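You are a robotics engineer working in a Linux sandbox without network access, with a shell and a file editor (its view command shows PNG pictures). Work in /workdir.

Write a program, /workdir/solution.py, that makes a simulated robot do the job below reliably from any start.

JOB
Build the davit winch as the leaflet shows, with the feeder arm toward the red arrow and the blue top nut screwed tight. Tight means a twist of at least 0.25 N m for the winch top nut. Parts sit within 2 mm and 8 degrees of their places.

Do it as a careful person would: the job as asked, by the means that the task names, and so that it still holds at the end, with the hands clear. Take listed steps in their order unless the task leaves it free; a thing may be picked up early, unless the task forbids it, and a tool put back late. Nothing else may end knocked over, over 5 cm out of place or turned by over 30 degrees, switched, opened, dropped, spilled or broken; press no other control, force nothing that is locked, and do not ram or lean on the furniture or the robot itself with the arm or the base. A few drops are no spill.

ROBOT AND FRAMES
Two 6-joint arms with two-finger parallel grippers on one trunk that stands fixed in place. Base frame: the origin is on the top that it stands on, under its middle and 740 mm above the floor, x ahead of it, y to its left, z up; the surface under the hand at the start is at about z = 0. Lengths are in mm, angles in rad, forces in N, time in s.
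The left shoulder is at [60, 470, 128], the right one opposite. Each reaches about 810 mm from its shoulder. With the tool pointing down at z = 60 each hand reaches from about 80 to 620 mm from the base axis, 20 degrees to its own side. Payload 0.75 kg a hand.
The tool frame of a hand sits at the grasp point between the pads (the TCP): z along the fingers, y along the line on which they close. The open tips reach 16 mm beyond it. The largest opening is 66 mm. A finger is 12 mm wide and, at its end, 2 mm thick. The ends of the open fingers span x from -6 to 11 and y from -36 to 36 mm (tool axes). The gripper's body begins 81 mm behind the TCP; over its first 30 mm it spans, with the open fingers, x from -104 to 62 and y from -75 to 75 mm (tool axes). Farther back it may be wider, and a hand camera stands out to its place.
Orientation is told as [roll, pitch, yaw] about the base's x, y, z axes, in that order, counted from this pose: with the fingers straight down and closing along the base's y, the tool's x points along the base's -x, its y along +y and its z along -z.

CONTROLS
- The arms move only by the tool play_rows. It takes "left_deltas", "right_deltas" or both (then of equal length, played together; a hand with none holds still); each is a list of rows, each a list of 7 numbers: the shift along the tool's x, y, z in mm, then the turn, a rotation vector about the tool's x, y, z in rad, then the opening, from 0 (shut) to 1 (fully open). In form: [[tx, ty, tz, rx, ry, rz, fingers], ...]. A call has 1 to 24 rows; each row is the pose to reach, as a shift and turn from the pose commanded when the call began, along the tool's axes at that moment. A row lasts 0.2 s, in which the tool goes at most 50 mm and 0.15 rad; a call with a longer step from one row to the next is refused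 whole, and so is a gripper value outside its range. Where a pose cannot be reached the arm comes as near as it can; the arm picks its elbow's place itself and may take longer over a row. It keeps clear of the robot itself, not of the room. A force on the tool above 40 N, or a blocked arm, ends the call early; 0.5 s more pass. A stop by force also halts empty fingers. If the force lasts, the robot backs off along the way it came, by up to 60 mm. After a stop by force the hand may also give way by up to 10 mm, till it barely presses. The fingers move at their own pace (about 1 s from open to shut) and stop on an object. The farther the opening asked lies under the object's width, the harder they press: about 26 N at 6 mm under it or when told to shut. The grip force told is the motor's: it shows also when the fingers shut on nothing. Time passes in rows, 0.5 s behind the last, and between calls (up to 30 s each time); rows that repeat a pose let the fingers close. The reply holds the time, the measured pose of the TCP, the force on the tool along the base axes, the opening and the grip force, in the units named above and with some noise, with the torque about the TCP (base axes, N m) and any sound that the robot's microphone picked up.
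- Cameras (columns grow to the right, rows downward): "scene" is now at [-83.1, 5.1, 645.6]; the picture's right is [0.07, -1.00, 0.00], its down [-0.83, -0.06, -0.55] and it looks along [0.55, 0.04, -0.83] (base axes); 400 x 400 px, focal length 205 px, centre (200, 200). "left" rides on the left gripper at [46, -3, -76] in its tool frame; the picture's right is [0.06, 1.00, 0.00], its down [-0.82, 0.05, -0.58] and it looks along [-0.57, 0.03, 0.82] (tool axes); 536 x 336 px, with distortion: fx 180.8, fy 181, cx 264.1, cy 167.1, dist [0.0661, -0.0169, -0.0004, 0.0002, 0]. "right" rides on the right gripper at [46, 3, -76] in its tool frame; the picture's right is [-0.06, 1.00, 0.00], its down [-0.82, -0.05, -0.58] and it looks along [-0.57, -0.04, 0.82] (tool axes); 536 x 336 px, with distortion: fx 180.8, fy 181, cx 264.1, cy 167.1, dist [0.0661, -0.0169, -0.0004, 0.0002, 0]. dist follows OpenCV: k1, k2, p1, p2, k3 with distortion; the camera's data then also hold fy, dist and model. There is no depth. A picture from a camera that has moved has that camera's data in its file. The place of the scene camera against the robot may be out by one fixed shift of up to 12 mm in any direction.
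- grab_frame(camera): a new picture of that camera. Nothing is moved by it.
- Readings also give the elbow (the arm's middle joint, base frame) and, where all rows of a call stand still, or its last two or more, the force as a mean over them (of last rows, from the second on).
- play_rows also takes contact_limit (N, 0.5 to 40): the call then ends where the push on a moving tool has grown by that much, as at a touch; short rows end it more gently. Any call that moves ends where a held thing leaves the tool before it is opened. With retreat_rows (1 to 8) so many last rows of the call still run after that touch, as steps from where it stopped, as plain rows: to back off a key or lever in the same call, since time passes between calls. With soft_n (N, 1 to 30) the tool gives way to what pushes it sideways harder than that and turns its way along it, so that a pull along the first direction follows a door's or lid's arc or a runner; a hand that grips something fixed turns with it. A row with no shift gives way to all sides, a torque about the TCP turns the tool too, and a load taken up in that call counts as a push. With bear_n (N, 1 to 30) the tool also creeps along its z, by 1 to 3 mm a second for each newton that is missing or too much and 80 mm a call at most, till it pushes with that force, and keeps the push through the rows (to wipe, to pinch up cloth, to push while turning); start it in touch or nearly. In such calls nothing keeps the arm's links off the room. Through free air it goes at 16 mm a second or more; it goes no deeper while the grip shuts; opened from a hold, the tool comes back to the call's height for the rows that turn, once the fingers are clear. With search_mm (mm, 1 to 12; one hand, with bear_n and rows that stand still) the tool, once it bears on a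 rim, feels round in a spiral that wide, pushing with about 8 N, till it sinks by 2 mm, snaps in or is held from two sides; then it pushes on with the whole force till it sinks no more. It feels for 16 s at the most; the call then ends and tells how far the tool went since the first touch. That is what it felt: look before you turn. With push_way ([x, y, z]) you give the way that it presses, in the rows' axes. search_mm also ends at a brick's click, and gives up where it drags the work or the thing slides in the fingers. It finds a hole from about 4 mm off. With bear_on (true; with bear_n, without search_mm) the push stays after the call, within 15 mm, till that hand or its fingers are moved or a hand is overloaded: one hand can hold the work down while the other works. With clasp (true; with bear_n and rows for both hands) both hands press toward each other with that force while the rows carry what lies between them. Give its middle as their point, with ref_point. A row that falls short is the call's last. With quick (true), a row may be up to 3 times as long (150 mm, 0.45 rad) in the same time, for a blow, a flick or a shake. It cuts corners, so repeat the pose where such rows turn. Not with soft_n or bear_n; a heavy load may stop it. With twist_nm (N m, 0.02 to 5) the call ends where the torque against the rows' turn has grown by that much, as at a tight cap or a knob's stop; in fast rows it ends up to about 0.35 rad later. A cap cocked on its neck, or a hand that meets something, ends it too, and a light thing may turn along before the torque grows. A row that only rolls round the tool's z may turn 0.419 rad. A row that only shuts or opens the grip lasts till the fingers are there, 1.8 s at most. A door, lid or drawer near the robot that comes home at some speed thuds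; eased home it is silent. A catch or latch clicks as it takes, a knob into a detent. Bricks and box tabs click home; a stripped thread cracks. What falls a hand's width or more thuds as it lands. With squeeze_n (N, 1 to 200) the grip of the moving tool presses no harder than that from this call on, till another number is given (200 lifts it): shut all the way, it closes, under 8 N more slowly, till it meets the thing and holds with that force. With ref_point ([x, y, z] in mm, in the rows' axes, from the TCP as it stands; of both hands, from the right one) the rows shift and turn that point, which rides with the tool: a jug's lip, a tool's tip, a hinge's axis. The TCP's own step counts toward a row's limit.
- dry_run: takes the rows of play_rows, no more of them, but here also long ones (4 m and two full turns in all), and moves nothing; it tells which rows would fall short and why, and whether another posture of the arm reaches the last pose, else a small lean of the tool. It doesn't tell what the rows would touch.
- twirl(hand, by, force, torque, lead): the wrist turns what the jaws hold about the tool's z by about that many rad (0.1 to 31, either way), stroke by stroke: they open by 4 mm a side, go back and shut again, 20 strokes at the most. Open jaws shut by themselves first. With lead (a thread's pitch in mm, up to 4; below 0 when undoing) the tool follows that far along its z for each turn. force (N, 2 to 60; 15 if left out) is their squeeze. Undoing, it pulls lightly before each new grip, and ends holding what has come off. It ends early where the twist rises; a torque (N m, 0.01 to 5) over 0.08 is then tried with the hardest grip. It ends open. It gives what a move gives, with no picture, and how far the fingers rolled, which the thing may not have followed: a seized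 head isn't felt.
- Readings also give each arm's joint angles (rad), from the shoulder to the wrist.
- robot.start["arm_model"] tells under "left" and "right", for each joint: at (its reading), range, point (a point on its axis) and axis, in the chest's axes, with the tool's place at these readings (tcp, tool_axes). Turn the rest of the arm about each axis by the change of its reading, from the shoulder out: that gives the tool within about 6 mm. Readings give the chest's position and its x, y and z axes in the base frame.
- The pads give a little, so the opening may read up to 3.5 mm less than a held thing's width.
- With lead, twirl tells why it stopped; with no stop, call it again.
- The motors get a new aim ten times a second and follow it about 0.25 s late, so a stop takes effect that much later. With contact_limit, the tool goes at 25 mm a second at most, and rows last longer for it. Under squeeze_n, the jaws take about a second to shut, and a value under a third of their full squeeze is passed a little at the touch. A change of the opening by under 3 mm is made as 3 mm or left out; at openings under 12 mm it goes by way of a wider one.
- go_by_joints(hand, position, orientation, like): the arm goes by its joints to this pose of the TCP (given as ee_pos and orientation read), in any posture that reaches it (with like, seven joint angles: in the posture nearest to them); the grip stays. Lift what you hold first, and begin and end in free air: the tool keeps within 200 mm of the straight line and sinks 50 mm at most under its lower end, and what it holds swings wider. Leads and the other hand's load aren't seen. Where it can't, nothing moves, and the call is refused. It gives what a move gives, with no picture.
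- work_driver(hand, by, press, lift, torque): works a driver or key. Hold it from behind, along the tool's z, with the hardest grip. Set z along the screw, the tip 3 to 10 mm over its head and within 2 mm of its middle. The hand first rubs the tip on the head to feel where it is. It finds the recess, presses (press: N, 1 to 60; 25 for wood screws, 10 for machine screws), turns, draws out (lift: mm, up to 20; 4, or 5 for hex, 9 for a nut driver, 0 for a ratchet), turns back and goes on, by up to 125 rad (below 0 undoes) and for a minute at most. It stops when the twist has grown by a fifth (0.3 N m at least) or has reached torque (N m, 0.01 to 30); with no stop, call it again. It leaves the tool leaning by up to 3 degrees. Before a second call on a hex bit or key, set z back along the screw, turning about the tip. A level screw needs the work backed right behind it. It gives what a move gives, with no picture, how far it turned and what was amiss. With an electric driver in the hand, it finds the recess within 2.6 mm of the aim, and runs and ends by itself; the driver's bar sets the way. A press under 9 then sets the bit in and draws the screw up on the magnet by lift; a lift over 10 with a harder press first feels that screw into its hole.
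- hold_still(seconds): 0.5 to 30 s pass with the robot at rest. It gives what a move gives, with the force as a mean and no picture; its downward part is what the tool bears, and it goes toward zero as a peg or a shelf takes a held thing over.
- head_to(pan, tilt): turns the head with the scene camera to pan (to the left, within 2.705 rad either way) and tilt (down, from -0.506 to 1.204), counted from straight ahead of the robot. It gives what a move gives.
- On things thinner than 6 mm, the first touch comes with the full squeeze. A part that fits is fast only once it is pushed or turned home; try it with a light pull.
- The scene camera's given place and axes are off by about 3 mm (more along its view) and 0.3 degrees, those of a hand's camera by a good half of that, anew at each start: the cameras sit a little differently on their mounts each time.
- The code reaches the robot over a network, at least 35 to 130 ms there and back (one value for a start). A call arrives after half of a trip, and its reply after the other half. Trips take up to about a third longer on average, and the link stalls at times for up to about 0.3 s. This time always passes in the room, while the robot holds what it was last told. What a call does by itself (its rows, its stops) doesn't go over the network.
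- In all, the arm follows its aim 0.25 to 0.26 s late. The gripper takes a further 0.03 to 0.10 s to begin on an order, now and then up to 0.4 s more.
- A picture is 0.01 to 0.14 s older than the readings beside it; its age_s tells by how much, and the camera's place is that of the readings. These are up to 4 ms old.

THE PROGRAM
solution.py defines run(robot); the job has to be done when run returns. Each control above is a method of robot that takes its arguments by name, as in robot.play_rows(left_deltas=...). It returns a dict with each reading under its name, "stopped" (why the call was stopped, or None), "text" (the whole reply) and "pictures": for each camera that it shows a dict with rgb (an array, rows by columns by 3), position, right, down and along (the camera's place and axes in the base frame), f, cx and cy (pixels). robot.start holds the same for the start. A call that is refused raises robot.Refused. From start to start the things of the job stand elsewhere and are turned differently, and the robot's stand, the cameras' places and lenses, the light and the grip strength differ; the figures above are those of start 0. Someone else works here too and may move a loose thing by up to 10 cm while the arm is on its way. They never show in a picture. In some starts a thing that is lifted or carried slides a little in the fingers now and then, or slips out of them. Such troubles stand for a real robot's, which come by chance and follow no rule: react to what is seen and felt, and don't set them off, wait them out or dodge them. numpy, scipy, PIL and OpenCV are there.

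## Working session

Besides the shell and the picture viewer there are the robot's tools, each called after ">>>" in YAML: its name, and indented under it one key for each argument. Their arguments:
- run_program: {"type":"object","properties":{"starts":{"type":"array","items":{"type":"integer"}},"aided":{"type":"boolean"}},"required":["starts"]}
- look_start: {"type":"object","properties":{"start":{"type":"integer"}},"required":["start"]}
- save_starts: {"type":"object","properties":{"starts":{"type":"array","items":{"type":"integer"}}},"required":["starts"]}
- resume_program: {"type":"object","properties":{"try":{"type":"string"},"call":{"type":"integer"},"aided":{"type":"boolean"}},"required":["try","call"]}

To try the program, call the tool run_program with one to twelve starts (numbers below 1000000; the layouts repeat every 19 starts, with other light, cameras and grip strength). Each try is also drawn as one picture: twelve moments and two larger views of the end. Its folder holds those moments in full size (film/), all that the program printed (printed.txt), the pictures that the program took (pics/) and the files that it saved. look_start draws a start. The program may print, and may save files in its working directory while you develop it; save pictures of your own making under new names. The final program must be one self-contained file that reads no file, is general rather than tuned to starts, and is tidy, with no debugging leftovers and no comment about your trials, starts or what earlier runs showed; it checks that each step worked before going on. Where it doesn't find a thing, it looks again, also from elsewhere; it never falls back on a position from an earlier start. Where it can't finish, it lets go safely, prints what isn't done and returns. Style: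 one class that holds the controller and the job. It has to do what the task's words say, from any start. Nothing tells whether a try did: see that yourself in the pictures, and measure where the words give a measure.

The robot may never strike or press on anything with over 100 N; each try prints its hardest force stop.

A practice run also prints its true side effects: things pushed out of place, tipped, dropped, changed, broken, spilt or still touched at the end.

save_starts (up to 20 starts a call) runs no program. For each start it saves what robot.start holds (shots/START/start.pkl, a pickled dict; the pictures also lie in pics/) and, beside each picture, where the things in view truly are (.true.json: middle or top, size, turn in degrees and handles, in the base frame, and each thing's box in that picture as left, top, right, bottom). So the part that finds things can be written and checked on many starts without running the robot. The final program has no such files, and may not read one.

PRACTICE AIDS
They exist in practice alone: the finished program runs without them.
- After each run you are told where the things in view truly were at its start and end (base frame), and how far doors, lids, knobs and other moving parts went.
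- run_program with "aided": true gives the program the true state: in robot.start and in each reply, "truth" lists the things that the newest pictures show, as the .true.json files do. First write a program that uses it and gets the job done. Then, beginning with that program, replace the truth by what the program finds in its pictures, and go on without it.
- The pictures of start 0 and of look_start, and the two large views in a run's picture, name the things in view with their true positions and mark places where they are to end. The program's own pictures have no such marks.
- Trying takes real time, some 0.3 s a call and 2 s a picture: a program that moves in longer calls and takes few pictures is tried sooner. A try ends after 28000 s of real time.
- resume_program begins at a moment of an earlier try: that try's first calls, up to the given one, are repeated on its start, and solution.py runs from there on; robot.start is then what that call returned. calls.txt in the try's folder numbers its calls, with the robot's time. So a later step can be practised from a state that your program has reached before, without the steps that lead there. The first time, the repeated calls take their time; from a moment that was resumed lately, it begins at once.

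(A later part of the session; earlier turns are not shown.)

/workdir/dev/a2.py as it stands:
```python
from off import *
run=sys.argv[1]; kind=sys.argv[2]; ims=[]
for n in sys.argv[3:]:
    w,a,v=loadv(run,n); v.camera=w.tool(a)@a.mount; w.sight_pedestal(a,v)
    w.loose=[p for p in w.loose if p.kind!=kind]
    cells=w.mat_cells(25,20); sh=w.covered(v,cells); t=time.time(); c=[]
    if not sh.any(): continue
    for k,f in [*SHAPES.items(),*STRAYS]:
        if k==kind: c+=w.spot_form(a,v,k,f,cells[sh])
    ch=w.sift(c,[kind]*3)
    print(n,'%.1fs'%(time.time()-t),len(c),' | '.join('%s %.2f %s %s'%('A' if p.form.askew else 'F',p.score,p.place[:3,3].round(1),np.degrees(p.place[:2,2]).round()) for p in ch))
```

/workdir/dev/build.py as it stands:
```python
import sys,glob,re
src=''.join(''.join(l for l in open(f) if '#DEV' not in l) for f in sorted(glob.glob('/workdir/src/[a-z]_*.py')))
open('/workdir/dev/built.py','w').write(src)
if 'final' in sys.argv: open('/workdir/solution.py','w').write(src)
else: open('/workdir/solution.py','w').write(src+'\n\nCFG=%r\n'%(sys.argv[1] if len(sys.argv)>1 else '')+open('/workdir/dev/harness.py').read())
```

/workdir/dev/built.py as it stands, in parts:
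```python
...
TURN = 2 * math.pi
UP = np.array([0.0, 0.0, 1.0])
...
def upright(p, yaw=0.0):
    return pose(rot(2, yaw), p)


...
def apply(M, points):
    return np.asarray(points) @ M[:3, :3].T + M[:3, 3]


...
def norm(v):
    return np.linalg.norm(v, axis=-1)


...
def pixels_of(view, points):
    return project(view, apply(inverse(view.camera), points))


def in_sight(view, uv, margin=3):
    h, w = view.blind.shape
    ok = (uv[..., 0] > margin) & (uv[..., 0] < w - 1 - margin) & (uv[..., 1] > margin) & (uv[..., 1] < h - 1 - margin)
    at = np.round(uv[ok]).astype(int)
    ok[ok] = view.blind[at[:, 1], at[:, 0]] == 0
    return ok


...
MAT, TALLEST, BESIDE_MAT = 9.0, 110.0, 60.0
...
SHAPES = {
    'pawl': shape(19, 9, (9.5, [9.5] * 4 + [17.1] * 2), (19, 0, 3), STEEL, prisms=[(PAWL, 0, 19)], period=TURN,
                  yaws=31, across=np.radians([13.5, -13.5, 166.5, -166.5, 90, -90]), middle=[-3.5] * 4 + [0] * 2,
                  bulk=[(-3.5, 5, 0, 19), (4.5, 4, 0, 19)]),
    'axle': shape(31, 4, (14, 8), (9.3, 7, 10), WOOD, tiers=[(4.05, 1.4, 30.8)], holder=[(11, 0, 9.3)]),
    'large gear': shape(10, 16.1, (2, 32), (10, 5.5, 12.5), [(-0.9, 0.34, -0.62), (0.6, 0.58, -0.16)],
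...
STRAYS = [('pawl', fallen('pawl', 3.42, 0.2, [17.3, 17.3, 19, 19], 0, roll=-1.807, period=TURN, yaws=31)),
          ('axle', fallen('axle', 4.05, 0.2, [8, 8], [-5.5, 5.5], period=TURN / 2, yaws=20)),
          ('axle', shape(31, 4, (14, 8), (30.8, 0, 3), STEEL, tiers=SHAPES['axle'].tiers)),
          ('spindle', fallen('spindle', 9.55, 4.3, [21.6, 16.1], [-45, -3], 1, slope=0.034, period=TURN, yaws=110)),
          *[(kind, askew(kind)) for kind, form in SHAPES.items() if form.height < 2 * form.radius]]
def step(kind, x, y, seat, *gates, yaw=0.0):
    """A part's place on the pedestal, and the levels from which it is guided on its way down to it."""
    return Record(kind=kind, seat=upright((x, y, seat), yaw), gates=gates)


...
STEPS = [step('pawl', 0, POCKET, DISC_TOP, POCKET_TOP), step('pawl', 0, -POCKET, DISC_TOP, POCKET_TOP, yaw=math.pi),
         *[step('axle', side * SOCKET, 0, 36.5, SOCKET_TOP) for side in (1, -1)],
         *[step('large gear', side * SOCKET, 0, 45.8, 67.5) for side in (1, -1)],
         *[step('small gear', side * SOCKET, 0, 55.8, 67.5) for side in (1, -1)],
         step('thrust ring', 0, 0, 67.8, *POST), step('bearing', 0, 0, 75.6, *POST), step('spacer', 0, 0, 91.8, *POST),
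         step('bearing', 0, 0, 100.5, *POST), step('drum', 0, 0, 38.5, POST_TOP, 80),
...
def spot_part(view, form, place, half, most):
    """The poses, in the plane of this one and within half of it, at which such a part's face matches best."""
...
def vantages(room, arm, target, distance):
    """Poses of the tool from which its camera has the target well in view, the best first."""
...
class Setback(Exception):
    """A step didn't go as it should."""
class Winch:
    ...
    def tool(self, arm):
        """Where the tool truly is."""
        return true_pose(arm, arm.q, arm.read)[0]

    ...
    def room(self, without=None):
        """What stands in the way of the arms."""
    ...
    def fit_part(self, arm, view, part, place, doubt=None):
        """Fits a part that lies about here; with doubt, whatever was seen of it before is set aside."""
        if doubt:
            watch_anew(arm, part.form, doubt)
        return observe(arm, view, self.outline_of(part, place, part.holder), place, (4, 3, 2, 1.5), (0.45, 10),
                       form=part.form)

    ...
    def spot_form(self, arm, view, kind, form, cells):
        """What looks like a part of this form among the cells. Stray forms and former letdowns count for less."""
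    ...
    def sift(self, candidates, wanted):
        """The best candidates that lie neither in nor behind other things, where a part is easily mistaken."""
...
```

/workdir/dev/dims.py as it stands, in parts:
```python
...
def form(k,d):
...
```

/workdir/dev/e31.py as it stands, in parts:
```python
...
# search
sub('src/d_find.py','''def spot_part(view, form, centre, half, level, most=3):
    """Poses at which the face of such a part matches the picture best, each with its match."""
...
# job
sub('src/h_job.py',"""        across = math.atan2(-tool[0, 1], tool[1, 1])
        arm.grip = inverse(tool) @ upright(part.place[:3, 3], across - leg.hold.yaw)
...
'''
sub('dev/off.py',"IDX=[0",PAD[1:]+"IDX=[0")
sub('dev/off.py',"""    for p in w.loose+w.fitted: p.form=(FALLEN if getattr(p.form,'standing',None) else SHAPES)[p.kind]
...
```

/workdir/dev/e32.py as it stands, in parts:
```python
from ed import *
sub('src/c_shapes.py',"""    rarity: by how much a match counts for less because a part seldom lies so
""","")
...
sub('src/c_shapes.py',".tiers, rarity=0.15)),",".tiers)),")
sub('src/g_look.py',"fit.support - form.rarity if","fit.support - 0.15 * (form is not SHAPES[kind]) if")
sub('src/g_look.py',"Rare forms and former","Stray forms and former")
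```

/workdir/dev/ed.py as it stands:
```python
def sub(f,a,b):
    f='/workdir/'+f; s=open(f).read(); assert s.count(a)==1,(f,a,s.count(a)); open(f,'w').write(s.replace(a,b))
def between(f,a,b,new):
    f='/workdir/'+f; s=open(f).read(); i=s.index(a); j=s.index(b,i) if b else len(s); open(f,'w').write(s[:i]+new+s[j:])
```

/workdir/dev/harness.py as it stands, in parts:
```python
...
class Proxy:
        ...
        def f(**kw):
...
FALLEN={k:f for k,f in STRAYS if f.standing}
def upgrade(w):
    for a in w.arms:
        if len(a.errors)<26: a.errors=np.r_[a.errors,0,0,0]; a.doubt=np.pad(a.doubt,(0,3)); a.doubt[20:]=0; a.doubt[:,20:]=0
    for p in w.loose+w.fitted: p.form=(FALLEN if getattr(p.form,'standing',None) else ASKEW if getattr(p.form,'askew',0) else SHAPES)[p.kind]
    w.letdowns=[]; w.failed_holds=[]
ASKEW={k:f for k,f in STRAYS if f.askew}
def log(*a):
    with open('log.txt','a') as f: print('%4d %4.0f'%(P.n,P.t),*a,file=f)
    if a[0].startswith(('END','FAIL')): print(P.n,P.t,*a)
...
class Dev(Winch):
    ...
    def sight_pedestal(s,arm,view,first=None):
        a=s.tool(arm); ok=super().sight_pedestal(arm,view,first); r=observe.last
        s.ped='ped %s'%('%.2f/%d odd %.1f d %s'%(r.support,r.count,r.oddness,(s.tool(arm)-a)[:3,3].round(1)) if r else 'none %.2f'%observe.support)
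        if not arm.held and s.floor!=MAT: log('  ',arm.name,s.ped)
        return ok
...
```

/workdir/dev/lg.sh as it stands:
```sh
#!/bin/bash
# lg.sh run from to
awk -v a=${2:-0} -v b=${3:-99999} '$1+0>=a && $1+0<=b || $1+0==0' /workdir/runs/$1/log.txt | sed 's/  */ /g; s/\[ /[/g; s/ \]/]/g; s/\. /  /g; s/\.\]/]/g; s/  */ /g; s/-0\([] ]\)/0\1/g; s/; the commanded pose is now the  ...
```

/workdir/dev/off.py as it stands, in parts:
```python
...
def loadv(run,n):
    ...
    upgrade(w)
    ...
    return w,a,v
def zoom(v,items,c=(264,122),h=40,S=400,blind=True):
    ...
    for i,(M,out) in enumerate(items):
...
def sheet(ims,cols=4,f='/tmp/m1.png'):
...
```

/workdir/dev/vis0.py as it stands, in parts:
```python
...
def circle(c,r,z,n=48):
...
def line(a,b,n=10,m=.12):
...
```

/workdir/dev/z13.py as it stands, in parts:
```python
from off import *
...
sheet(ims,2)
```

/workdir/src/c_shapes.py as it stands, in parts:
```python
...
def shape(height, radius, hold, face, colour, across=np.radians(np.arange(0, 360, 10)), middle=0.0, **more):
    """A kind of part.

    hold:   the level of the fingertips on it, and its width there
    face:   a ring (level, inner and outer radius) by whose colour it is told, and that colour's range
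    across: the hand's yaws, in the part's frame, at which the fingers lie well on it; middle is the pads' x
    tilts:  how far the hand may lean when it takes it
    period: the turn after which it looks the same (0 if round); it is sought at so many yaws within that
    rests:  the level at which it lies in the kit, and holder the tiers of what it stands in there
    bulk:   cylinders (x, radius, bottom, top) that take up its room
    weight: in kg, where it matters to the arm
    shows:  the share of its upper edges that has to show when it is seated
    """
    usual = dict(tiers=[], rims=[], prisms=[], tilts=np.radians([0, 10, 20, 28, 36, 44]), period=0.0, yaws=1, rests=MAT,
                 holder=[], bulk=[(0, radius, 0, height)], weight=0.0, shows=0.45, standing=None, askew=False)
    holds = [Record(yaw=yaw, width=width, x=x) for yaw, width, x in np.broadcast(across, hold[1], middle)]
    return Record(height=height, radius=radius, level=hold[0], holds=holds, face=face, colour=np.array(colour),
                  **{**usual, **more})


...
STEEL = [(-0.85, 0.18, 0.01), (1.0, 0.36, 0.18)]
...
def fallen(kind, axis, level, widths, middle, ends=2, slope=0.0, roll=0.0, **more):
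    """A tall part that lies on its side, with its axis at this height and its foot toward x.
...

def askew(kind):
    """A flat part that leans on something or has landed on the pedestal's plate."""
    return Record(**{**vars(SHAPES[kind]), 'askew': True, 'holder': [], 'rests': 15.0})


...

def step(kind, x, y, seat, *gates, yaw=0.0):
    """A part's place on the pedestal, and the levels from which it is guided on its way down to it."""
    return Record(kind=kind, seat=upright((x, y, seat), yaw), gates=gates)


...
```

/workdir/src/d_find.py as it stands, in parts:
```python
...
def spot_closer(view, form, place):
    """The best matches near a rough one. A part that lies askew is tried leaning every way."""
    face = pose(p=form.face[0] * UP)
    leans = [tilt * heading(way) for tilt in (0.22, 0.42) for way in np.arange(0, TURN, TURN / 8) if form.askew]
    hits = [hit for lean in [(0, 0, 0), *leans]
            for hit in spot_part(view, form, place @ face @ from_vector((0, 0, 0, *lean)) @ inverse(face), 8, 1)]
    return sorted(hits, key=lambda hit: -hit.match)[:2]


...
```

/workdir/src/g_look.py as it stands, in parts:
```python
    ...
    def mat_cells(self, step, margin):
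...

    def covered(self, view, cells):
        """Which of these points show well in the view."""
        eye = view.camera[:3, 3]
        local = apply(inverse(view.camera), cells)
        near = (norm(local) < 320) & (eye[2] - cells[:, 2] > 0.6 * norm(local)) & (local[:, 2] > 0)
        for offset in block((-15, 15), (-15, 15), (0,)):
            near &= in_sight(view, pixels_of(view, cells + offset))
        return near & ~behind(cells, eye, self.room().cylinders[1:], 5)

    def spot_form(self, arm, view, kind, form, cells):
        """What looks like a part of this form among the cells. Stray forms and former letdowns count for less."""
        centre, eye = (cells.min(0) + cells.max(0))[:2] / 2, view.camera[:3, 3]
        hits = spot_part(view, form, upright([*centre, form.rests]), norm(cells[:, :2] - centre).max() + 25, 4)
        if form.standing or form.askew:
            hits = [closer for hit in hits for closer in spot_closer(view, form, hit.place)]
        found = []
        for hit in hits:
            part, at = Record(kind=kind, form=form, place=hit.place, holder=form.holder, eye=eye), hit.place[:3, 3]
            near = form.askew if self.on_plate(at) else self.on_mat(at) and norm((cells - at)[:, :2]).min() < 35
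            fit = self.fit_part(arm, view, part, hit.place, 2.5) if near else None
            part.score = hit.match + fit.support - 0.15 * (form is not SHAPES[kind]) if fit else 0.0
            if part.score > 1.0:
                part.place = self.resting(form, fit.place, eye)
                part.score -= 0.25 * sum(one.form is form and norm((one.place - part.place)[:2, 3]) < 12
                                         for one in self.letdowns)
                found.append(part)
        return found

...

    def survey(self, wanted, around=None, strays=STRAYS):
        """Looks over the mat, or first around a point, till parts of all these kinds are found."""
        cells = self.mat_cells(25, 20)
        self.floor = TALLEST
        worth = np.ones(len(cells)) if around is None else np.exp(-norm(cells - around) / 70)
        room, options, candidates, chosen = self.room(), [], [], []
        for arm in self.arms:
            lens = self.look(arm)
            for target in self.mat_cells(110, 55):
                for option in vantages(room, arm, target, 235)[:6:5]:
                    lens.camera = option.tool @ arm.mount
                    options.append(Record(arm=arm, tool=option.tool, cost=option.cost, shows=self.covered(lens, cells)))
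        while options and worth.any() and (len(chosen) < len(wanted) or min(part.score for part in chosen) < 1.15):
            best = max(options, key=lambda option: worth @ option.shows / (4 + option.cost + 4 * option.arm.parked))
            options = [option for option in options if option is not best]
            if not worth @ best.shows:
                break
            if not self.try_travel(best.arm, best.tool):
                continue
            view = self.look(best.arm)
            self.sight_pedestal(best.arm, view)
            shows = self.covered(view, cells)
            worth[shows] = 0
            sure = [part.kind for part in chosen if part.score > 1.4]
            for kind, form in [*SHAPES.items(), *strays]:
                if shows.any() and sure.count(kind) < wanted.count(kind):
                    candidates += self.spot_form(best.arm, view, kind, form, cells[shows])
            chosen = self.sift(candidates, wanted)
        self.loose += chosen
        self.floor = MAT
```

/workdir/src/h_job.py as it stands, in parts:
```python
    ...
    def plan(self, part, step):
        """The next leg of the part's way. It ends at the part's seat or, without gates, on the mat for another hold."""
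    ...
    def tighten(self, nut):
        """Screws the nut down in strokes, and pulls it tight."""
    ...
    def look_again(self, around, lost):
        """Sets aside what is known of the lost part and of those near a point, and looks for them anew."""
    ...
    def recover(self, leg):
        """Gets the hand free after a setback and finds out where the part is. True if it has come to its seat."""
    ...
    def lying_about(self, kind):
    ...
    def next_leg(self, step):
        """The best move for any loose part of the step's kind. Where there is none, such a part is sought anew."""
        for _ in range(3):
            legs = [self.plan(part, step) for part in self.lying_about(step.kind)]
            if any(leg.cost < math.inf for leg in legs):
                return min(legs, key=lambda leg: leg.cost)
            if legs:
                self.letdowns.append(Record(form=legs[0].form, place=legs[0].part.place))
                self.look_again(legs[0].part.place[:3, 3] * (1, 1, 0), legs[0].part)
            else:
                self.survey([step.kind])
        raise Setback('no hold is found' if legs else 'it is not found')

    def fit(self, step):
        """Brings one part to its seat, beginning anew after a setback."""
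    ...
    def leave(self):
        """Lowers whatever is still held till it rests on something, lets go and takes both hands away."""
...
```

View /tmp/m1.png

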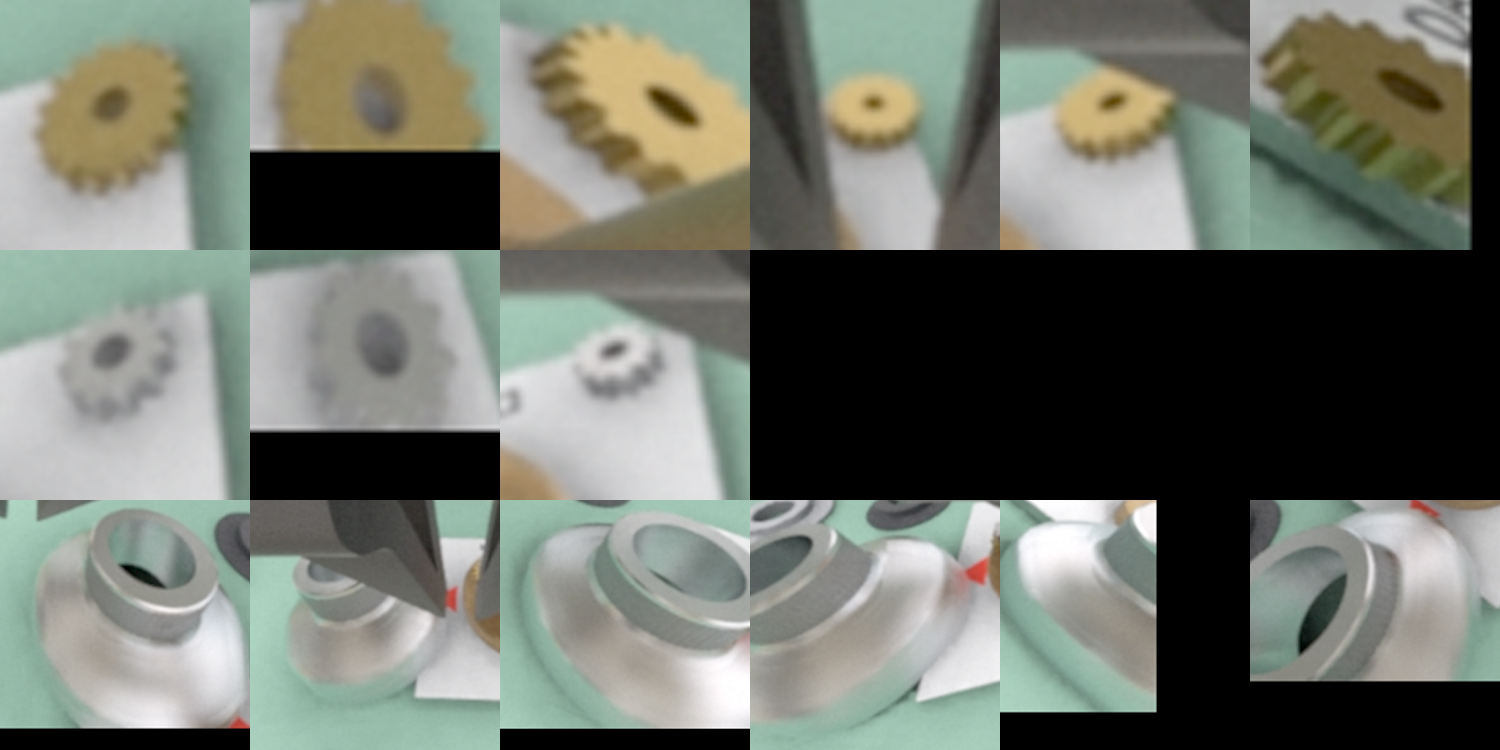

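```bash
cd /workdir/dev; cat > e33.py <<'E'
from ed import *
sub('src/d_find.py',"return sorted(hits, key=lambda hit: -hit.match)[:2]","return hits[:1] + sorted(hits[1:], key=lambda hit: -hit.match)[:2]")
sub('src/g_look.py',"def covered(self, view, cells):\n        \"\"\"Which of these points show well in the view.\"\"\"","def covered(self, view, cells, distance):\n        \"\"\"Which of these points show well in a view that is taken from this distance.\"\"\"")
sub('src/g_look.py',"near = (norm(local) < 320) & (eye[2]","near = (norm(local) < distance + 85) & (eye[2]")
sub('src/g_look.py',"            if part.score > 1.0:","            if part.score > (0.9 if form.askew else 1.0):")
sub('src/g_look.py',"def survey(self, wanted, around=None, strays=STRAYS):","def survey(self, wanted, around=None, strays=STRAYS, distance=235):")
sub('src/g_look.py',"""        self.floor = TALLEST
        worth""","""        self.floor = min(TALLEST, 40 + max(SHAPES[kind].height for kind in wanted))
        worth""")
sub('src/g_look.py',"""                for option in vantages(room, arm, target, 235)[:6:5]:
                    lens.camera = option.tool @ arm.mount
                    options.append(Record(arm=arm, tool=option.tool, cost=option.cost, shows=self.covered(lens, cells)))
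""","""                for option in vantages(room, arm, target, distance)[:6:5]:
                    lens.camera = option.tool @ arm.mount
                    options.append(Record(arm=arm, shows=self.covered(lens, cells, distance), **vars(option)))
""")
sub('src/g_look.py',"shows = self.covered(view, cells)","shows = self.covered(view, cells, distance)")
sub('src/h_job.py',"        for _ in range(3):\n            legs =","        for distance in (165, 200, 150, 235):\n            legs =")
sub('src/h_job.py',"self.survey([step.kind])","self.survey([step.kind], distance=distance)")
sub('dev/a2.py',"w.covered(v,cells)","w.covered(v,cells,235)")
E
python3 e33.py; python3 build.py draw=0; python3 a2.py 032_start109 'large gear' 190 192 196 198 209;  python3 a2.py 032_start109 'small gear' 345 347 ; python3 a2.py 032_start109 drum 715 723 729 733
cat > a6.py <<'E'
from off import *
w,a,v=loadv('032_start109',345)
for floor,dist in ((110,235),(50,235),(50,200),(50,165),(50,150),(110,165),(110,200)):
    w.floor=floor; room=w.room(); cells=w.mat_cells(25,20); seen=np.zeros(len(cells),int); n=0
    for arm in w.arms:
        for t in w.mat_cells(110,55):
            for o in vantages(room,arm,t,dist)[:6:5]:
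                v.camera=o.tool@arm.mount; seen+=w.covered(v,cells,dist); n+=1
    print(floor,dist,n,'unseen',(seen==0).sum(),'of',len(cells),np.median(seen))
E
python3 a6.py
```

```text
190 4.6s 0 
192 6.4s 7 F 1.31 [ 304.  -166.1    9. ] [0. 0.] | A 1.01 [356.5 -31.6  20.4] [-0.  1.]
196 2.0s 0 
198 2.3s 0 
209 2.9s 3 A 1.02 [356.7 -31.1  20.3] [-0.  0.]
345 3.7s 1 A 0.95 [362.8 -29.1  20.4] [0. 1.]
347 3.5s 4 F 1.21 [ 257.9 -211.8    9. ] [0. 0.]
715 1.3s 1 A 0.97 [435.1 183.2  16.5] [5. 5.]
723 1.3s 2 A 1.09 [434.7 181.9  16.7] [5. 5.]
729 2.0s 0 
733 1.6s 2 A 1.00 [434.7 183.6  16.7] [5. 5.]
110 235 63 unseen 74 of 380 6.0
50 235 68 unseen 73 of 380 6.0
50 200 64 unseen 77 of 380 5.0
50 165 62 unseen 83 of 380 3.0
50 150 0 unseen 380 of 380 0.0
110 165 0 unseen 380 of 380 0.0
110 200 0 unseen 380 of 380 0.0
```

```bash
cd /workdir/dev; cat > e34.py <<'E'
from ed import *
sub('src/g_look.py',"def covered(self, view, cells, distance):\n        \"\"\"Which of these points show well in a view that is taken from this distance.\"\"\"","def covered(self, view, cells):\n        \"\"\"Which of these points show well in the view.\"\"\"")
sub('src/g_look.py',"near = (norm(local) < distance + 85) & (eye[2]","near = (norm(local) < self.floor + 210) & (eye[2]")
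sub('src/g_look.py',"""def survey(self, wanted, around=None, strays=STRAYS, distance=235):
        \"\"\"Looks over the mat, or first around a point, till parts of all these kinds are found.\"\"\"
""","""def survey(self, wanted, around=None, strays=STRAYS, shift=0):
        \"\"\"Looks over the mat, or first around a point, till parts of all these kinds are found.

        The hand stays well above such parts, wherever they may be. Another shift gives other points of view.
        \"\"\"
""")
sub('src/g_look.py',"""                for option in vantages(room, arm, target, distance)[:6:5]:
                    lens.camera = option.tool @ arm.mount
                    options.append(Record(arm=arm, shows=self.covered(lens, cells, distance), **vars(option)))
""","""                for option in vantages(room, arm, target, self.floor + 125)[shift::5][:2]:
                    lens.camera = option.tool @ arm.mount
                    options.append(Record(arm=arm, tool=option.tool, cost=option.cost, shows=self.covered(lens, cells)))
""")
sub('src/g_look.py',"shows = self.covered(view, cells, distance)","shows = self.covered(view, cells)")
sub('src/h_job.py',"        for distance in (165, 200, 150, 235):\n            legs =","        for attempt in range(4):\n            legs =")
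sub('src/h_job.py',"self.survey([step.kind], distance=distance)","self.survey([step.kind], shift=attempt + 1)")
sub('dev/a2.py',"w.covered(v,cells,235)","w.covered(v,cells)")
E
python3 e34.py; python3 build.py draw=0
cat > a6.py <<'E'
from off import *
ims=[]
for run,n in (('032_start109',345),('030_start110',551)):
  w,a,v=loadv(run,n)
  for floor,shift in ((110,0),(50,0),(50,1),(50,3)):
    w.floor=floor; room=w.room(); cells=w.mat_cells(25,20); seen=np.zeros(len(cells),int); n=0
    for arm in w.arms:
        for t in w.mat_cells(110,55):
            for o in vantages(room,arm,t,floor+125)[shift::5][:2]:
                v.camera=o.tool@arm.mount; seen+=w.covered(v,cells); n+=1
    print(floor,shift,n,'unseen',(seen==0).sum(),'of',len(cells),np.median(seen))
    im=np.full((420,420,3),255,np.uint8); px=lambda p:(int((p[0]+20)/2),int((480-p[1])/2))
    for c,s in zip(cells,seen): cv2.circle(im,px(c),4,(255,0,0) if s==0 else (255,200,0) if s==1 else (0,180,0),-1)
    for x,y,r,lo,hi in room.cylinders: cv2.circle(im,px((x,y)),int(r/2),(0,0,0),1)
    cv2.line(im,*[px(apply(w.leaflet,(s*210,-96,0))) for s in (1,-1)],(0,0,255),2); ims.append(im)
sheet(ims,4)
E
python3 a6.py
```

```text
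110 0 63 unseen 74 of 380 6.0
50 0 63 unseen 82 of 380 3.0
50 1 61 unseen 79 of 380 3.0
50 3 53 unseen 79 of 380 3.0
110 0 56 unseen 21 of 354 6.0
50 0 55 unseen 29 of 354 4.0
50 1 54 unseen 37 of 354 3.0
50 3 49 unseen 32 of 354 3.0
```

View /tmp/m1.png

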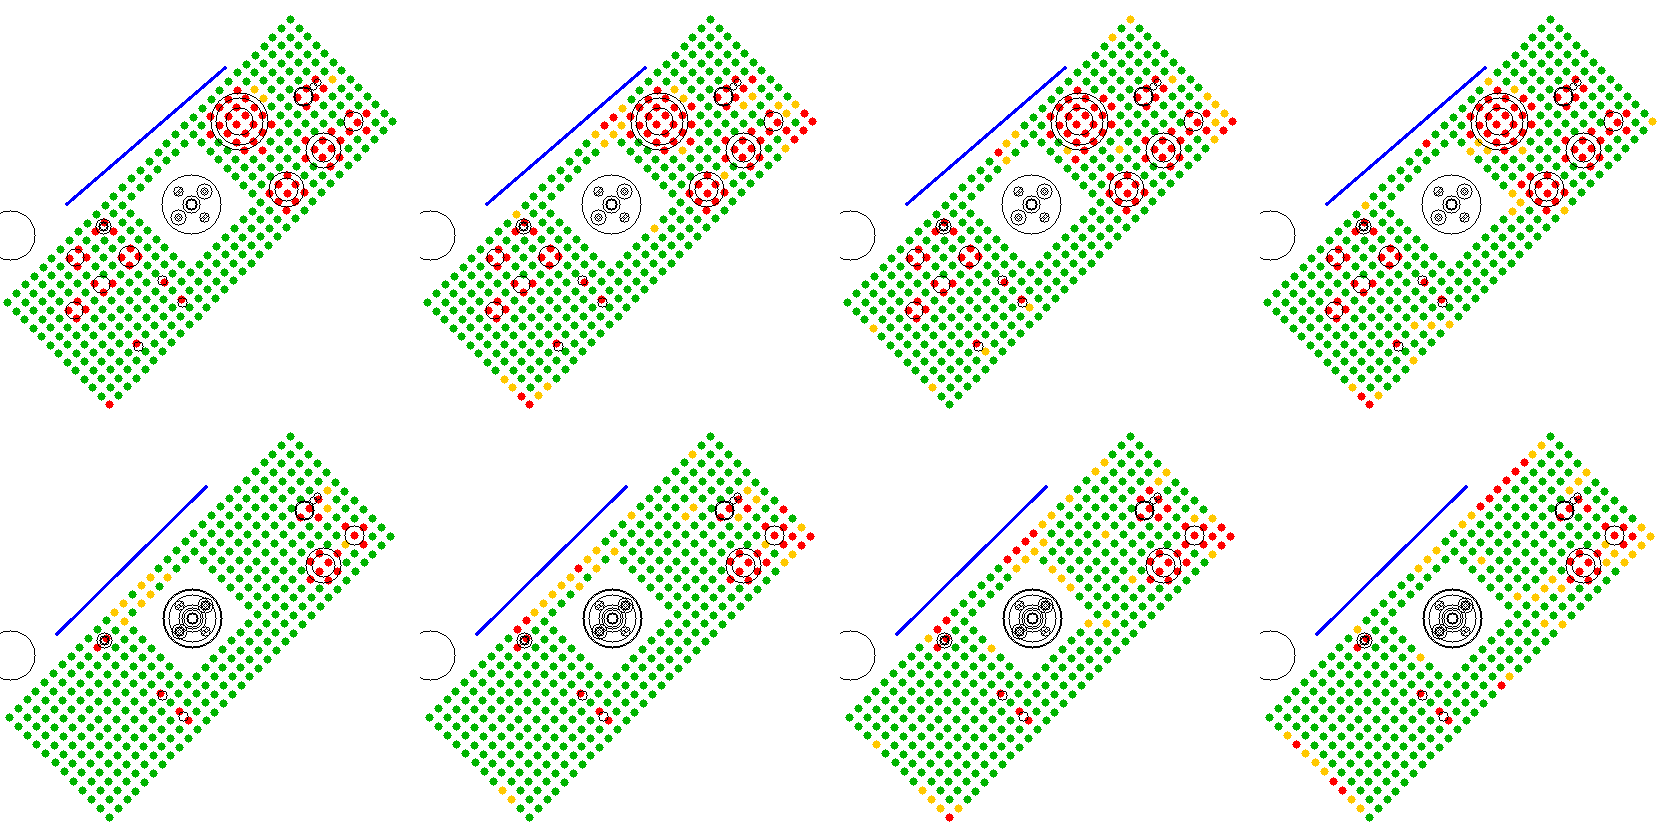

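```bash
cd /workdir/dev; cat > e35.py <<'E'
from ed import *
sub('src/g_look.py',"strays=STRAYS, shift=0):","strays=STRAYS, repeat=0):")
sub('src/g_look.py',"The hand stays well above such parts, wherever they may be. Another shift gives other points of view.","Each repeat takes other points of view, as low as the height of such parts allows.")
sub('src/g_look.py',"self.floor = min(TALLEST, 40 + max(SHAPES[kind].height for kind in wanted))","self.floor = min(TALLEST, 40 + max(SHAPES[kind].height for kind in wanted)) if repeat else TALLEST")
sub('src/g_look.py',"[shift::5][:2]","[repeat::5][:2]")
sub('src/h_job.py',"shift=attempt + 1)","repeat=attempt + 1)")
E
python3 e35.py; python3 build.py draw=0; awk 'length>120' built.py; grep -n "def next_leg" -A14 built.py; python3 p2.py 0; for k in pawl axle; do timeout 200 python3 p5.py $k 1 2; done
```

```text
1832:    def next_leg(self, step):
1833-        """The best move for any loose part of the step's kind. Where there is none, such a part is sought anew."""
1834-        for attempt in range(4):
1835-            legs = [self.plan(part, step) for part in self.lying_about(step.kind)]
1836-            if any(leg.cost < math.inf for leg in legs):
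1837-                return min(legs, key=lambda leg: leg.cost)
1838-            if legs:
1839-                self.letdowns.append(Record(form=legs[0].form, place=legs[0].part.place))
1840-                self.look_again(legs[0].part.place[:3, 3] * (1, 1, 0), legs[0].part)
1841-            else:
1842-                self.survey([step.kind], repeat=attempt + 1)
1843-        raise Setback('no hold is found' if legs else 'it is not found')
1844-
1845-    def fit(self, step):
1846-        """Brings one part to its seat, beginning anew after a setback."""
0 (np.float64(6.27302374814991), 'axle') [195. 258.] link 7 dist 86 slow 0.6 t 63 pawl:r36/5.7 RELAY pawl:r10/9.6 pawl:r36/4.6 axle:l20/0.9 axle:r20/0.9 large:l28/0.8 large:r28/0.7 small:l36/7.2(11) small:r20/3.8 thrus:l20/0.7 beari:l20/1.9 space:r28/4.3 beari:r28/3.2 drum:l10/0.0 black:l28/1.0 grey :l28/2.2(15) feede:l10/3.9 spind:l20/3.5 top n:l36/8.7(7) stroke left 4.4
(array([ 113., -180.]), np.float64(22.0), 20) (np.float64(6.4853340851338706), 'pawl') link 95 t 4 UP RELAY pawl:r50/7.0 pawl:r36/8.6
(array([683., 201.]), np.float64(118.0), 4) (99, '') link 92 t 7 FAIL no hold is found here [inf inf]
(array([407., -38.]), np.float64(39.0), 29) (np.float64(25.423085050862095), 'axle') link 21 t 7 RELAY axle:r10/10.3 UP axle:l50/5.3
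(array([683., 201.]), np.float64(118.0), 3) (99, '') link 92 t 3 FAIL no hold is found here [inf inf]
```

```bash
cd /workdir/dev; python3 - <<'E'
from ed import *
between('src/h_job.py',"        for attempt in range(4):\n            legs =","        raise Setback('no hold is found'","""        legs = []
        for repeat in range(5):
            if legs:
                self.letdowns.append(Record(form=legs[0].form, place=legs[0].part.place))
                self.look_again(legs[0].part.place[:3, 3] * (1, 1, 0), legs[0].part)
            elif repeat:
                self.survey([step.kind], repeat=repeat)
            legs = [self.plan(part, step) for part in self.lying_about(step.kind)]
            if any(leg.cost < math.inf for leg in legs):
                return min(legs, key=lambda leg: leg.cost)
""")
E
cat > c3.py <<'E'
w.recover(w.leg)
for k in (13,14,15): w.fit(STEPS[k])
w.drop=('spindle',215,0,130,0.0)
try:
    w.fit(STEPS[16])
    w.drop=('top nut',*apply(w.pedestal,(97,-60,50)),0.0)
    w.fit(STEPS[17]); w.tighten(w.fitted[-1])
except Setback as e: log('FAIL',e)
w.leave()
E
python3 build.py "draw=0,resume='030_start110/st/r0545.pkl',code='c3.py',calls=1100"
```

```text
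(no output)
```

>>> resume_program:
  try: "030_start110"
  call: 545

```text
start 110: the program ran to its end; ended at 2025 s after 309 calls; force stops 0; side effects: none; picture: runs/033_start110/film.png
truly, at the start (base frame, mm): gear axle middle [339.0, -120.0, 25.0], turned 45.0 degrees; large winch gear middle [297.0, -163.0, 14.0], turned 45.0 degrees; gear axle middle [297.0, -78.0, 25.0], turned 45.0 degrees; large winch gear middle [255.0, -120.0, 14.0], turned 45.0 degrees; thrust ring middle [233.0, -28.0, 13.0], turned 45.0 degrees; roller bearing middle [177.0, -85.0, 17.0], turned 45.0 degrees; bearing spacer middle [124.0, -138.0, 14.0], turned 45.0 degrees; roller bearing middle [124.0, -32.0, 17.0], turned 45.0 degrees; winch drum middle [453.0, 240.0, 49.0], turned 45.0 degrees; black tailing jaw middle [544.0, 106.0, 16.0], turned 45.0 degrees; grey tailing jaw middle [619.0, 180.0, 16.0], turned 45.0 degrees; line feeder arm middle [590.0, 300.0, 30.0], turned 45.0 degrees; winch spindle middle [182.0, 30.0, 58.0], turned 45.0 degrees; winch top nut middle [679.0, 240.0, 16.0], turned 45.0 degrees; winch leaflet middle [176.0, 262.0, 133.0], turned 43.0 degrees; winch pedestal middle [357.0, 74.0, 85.0], turned 45.0 degrees
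truly, at the end (base frame, mm): winch drum middle [357.0, 74.0, 78.0], turned 24.0 degrees; black tailing jaw middle [358.0, 74.0, 125.0], turned 11.0 degrees; grey tailing jaw middle [357.0, 75.0, 138.0], turned 10.0 degrees; line feeder arm middle [367.0, 84.0, 137.0], turned 44.0 degrees; winch spindle middle [207.0, -10.0, 58.0], turned 48.0 degrees; winch top nut middle [679.0, 240.0, 16.0], turned 45.0 degrees; winch leaflet middle [176.0, 262.0, 133.0], turned 43.0 degrees
truly, parts that move: blue mailer front wall turns from 90 (shut) to 0 (open) degrees: 0 at the start, 0 to 0 on the way, 0 at the end
spindle: test drop
853 2014.9 FAIL it is not found
854 2024.7 END wall 3502
```

```bash
cd /workdir; dev/lg.sh 033_start110 | grep -E "PLAN|found|SETBACK|DROP|SEEN|FAIL|RETRY|TRACE|force|TIGHT" | cut -c1-170
```

```text
 545 0 SETBACK black jaw None
 551 810 found ASKEW [14.1 0.5] black jaw [488.9 86.7 18] -0.0 1.35
 551 810 PLAN black jaw left cost 0.8 link 26 tilt 28.0 yaw -30.0 -55.1 from [489 87] to [365 83 118] 1.5s
 581 862 SEEN black jaw 0.62/53 [-0.3 0.3 2] ped 0.65/40 odd 0.9 d [-0.2 -0.3 0.2]
 581 862 PLAN grey jaw left cost 3.3 link 18 tilt 36.0 yaw -30.0 -65.1 from [628 189] to [365 83 131] 1.3s
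 614 897 SEEN grey jaw 0.63/69 [-0.3 0.1 0.2] ped 0.64/34 odd 0.8 d [0 -0.2 0.4]
 614 897 PLAN feeder arm left cost 4.0 link 22 tilt 10.0 yaw 16.9 14.9 from [588 299] to [365 83 144] 0.2s
 652 939 SEEN feeder arm 0.69/56 [0.2 0 -0.1] ped 0.81/58 odd 1.3 d [0.8 0.1 0.1]
 652 939 PLAN spindle left cost 3.5 link 70 tilt 20.0 yaw -70.0 -55.1 from [189 39] to [365 83 76] 2.1s
 663 955 DROP from 130
 666 961 SETBACK spindle test drop
 853 2015 FAIL it is not found
```

```bash
cd /workdir/dev; cat > e36.py <<'E'
from ed import *
between('src/c_shapes.py',"def askew(kind):","def step(",'''def unheld(kind, **changes):
    """A part that is the right way up but not as it lay in the kit, nor in a holder."""
    return Record(**{**vars(SHAPES[kind]), 'holder': [], **changes})


# The forms that parts may take once they are dropped or knocked over. One that is askew leans or lies on the plate.
STRAYS = [('pawl', fallen('pawl', 3.42, 0.2, [17.3, 17.3, 19, 19], 0, roll=-1.807, period=TURN, yaws=31)),
          ('axle', fallen('axle', 4.05, 0.2, [8, 8], [-5.5, 5.5], period=TURN / 2, yaws=20)),
          ('spindle', fallen('spindle', 9.55, 4.3, [21.6, 16.1], [-45, -3], 1, slope=0.034, period=TURN, yaws=110)),
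          ('axle', unheld('axle', face=(30.8, 0, 3), colour=STEEL)),
          ('spindle', unheld('spindle', face=(96.3, 8, 10), colour=STEEL)),
          *[(kind, unheld(kind, askew=True, rests=15.0))
            for kind, form in SHAPES.items() if form.height < 2 * form.radius]]


''')
sub('src/c_shapes.py',"colour=np.array(colour),\n                  **{**usual, **more})","colour=colour,\n                  **{**usual, **more})")
sub('dev/harness.py',"(FALLEN if getattr(p.form,'standing',None) else ASKEW if getattr(p.form,'askew',0) else SHAPES)[p.kind]","(FALLEN if getattr(p.form,'standing',None) else ASKEW if getattr(p.form,'askew',0) else BARE if SHAPES[p.kind].holder and not p.form.holder else SHAPES)[p.kind]")
sub('dev/harness.py',"ASKEW={","BARE={k:f for k,f in STRAYS if not f.askew and not f.standing}\nASKEW={")
sub('dev/off.py',"(FALLEN if getattr(p.form,'standing',None) else ASKEW if getattr(p.form,'askew',0) else SHAPES)[p.kind]","(FALLEN if getattr(p.form,'standing',None) else ASKEW if getattr(p.form,'askew',0) else BARE if SHAPES[p.kind].holder and not p.form.holder else SHAPES)[p.kind]")
sub('dev/off.py',"ASKEW={","BARE={k:f for k,f in STRAYS if not f.askew and not f.standing}\nASKEW={")
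E
python3 e36.py; python3 build.py draw=0; cat > a7.py <<'E'
from off import *
import os
run='033_start110'; at=np.array([214.5,-1,9.]); ims=[]; form=BARE['spindle']
for n in range(668,760):
    if not os.path.exists(f'/workdir/runs/{run}/vw/{n:04d}.pkl'): continue
    w,a,v=loadv(run,n); v.camera=w.tool(a)@a.mount; w.sight_pedestal(a,v)
    uv=pixels_of(v,at[None]+96*UP); d=norm(v.camera[:3,3]-at)
    cells=w.mat_cells(25,20); cells=cells[w.covered(v,cells)]
    if not len(cells): continue
    c=w.sift(w.spot_form(a,v,'spindle',form,cells),['spindle']*3); txt=' | '.join('%.2f %s'%(p.score,p.place[:3,3].round(1)) for p in c)
    if not in_sight(v,uv)[0] or d>330:
        if txt: print(n,'ELSE',txt)
        continue
    o=[]
    for h in spot_part(v,form,upright(at),10,1):
        p=Record(kind='spindle',form=form,place=h.place,holder=[]); f=w.fit_part(a,v,p,h.place,2.5)
        old=form.colour; form.colour=np.array([[-9]*3,[9]*3]); m2=spot_part(v,form,h.place,3,1); form.colour=old
        o.append('m %.2f (%.2f) s %s'%(h.match,m2[0].match if m2 else 0,'%.2f/%d'%(f.support,f.count) if f else None))
    print(n,'d %.0f'%d,o,txt)
    ims.append(zoom(v,[],c=pixels_of(v,at[None]+65*UP)[0],h=60,S=250))
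sheet(ims[:12],6)
E
python3 a7.py
```

```text
672 d 241 ['m 0.34 (0.34) s 0.70/57'] 
676 d 225 ['m 0.51 (0.51) s 0.74/32'] 1.10 [215.5  -1.2   9. ]
678 d 250 ['m 0.39 (0.39) s 0.66/44'] 
691 d 227 ['m 0.85 (0.85) s 0.67/44'] 1.41 [214.6  -0.5   9. ]
714 d 232 ['m 0.85 (0.85) s 0.67/67'] 1.36 [215.3  -1.8   9. ]
737 d 261 ['m 0.22 (0.22) s 0.74/59'] 
753 d 295 ['m 0.47 (0.47) s 0.66/70'] 
```

View /tmp/m1.png

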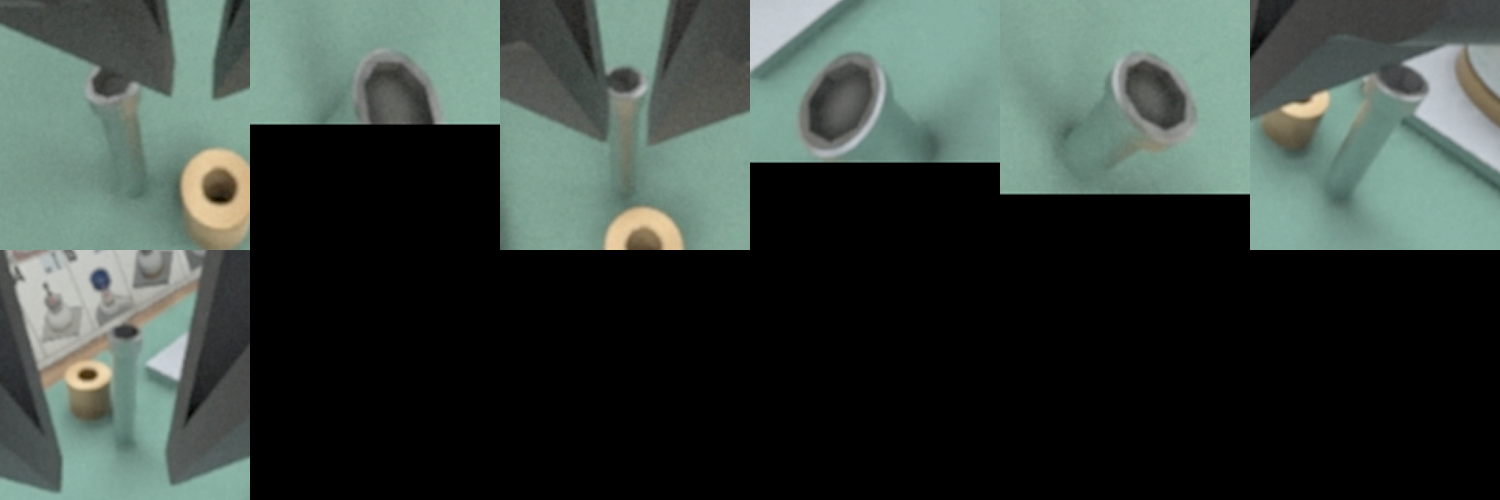

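```bash
cd /workdir/dev; head -2 ../runs/033_start110/calls.txt; sed -n '119,123p;664,668p' ../runs/033_start110/calls.txt; cat > c3.py <<'E'
w.recover(w.leg)
w.drop=('spindle',300,-110,50,0.5)
try:
    w.fit(STEPS[16])
    w.drop=('top nut',*apply(w.pedestal,(97,-60,50)),0.0)
    w.fit(STEPS[17]); w.tighten(w.fitted[-1])
except Setback as e: log('FAIL',e)
w.leave()
E
python3 build.py "draw=0,resume='033_start110/st/r0666.pkl',code='c3.py',calls=1000"
```

```text
1 2.5 s go_by_joints
2 5.5 s play_rows
119 237.9 s play_rows
120 238.0 s grab_frame
121 239.4 s play_rows
122 239.5 s grab_frame
123 241.3 s play_rows
664 957.0 s play_rows
665 958.6 s play_rows
666 960.8 s play_rows
667 962.0 s play_rows
668 963.7 s play_rows
```

>>> resume_program:
  try: "033_start110"
  call: 666

```text
start 110: the program ran to its end; ended at 2184 s after 192 calls; force stops 0; side effects: none; picture: runs/034_start110/film.png
truly, at the start (base frame, mm): gear axle middle [339.0, -120.0, 25.0], turned 45.0 degrees; large winch gear middle [297.0, -163.0, 14.0], turned 45.0 degrees; gear axle middle [297.0, -78.0, 25.0], turned 45.0 degrees; large winch gear middle [255.0, -120.0, 14.0], turned 45.0 degrees; thrust ring middle [233.0, -28.0, 13.0], turned 45.0 degrees; roller bearing middle [177.0, -85.0, 17.0], turned 45.0 degrees; bearing spacer middle [124.0, -138.0, 14.0], turned 45.0 degrees; roller bearing middle [124.0, -32.0, 17.0], turned 45.0 degrees; winch drum middle [453.0, 240.0, 49.0], turned 45.0 degrees; black tailing jaw middle [544.0, 106.0, 16.0], turned 45.0 degrees; grey tailing jaw middle [619.0, 180.0, 16.0], turned 45.0 degrees; line feeder arm middle [590.0, 300.0, 30.0], turned 45.0 degrees; winch spindle middle [182.0, 30.0, 58.0], turned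 45.0 degrees; winch top nut middle [679.0, 240.0, 16.0], turned 45.0 degrees; winch leaflet middle [176.0, 262.0, 133.0], turned 43.0 degrees; winch pedestal middle [357.0, 74.0, 85.0], turned 45.0 degrees
truly, at the end (base frame, mm): winch drum middle [357.0, 74.0, 78.0], turned 23.0 degrees; black tailing jaw middle [358.0, 74.0, 125.0], turned 10.0 degrees; grey tailing jaw middle [357.0, 75.0, 138.0], turned 10.0 degrees; line feeder arm middle [367.0, 84.0, 137.0], turned 44.0 degrees; winch spindle middle [-41.0, -89.0, 10.0], turned -12.0 degrees; winch top nut middle [679.0, 240.0, 16.0], turned 45.0 degrees; winch leaflet middle [176.0, 262.0, 133.0], turned 43.0 degrees
truly, parts that move: blue mailer front wall turns from 90 (shut) to 0 (open) degrees: 0 at the start, 0 to 0 on the way, 0 at the end
857 2168.6 FAIL it is not found
858 2183.7 END wall 3491
```

```bash
cd /workdir; dev/lg.sh 034_start110 | grep -E "PLAN|found|SETBACK|DROP|SEEN|FAIL|RETRY|TRACE|force|TIGHT" | cut -c1-170
```

```text
 666 0 SETBACK spindle None
 857 2169 FAIL it is not found
```

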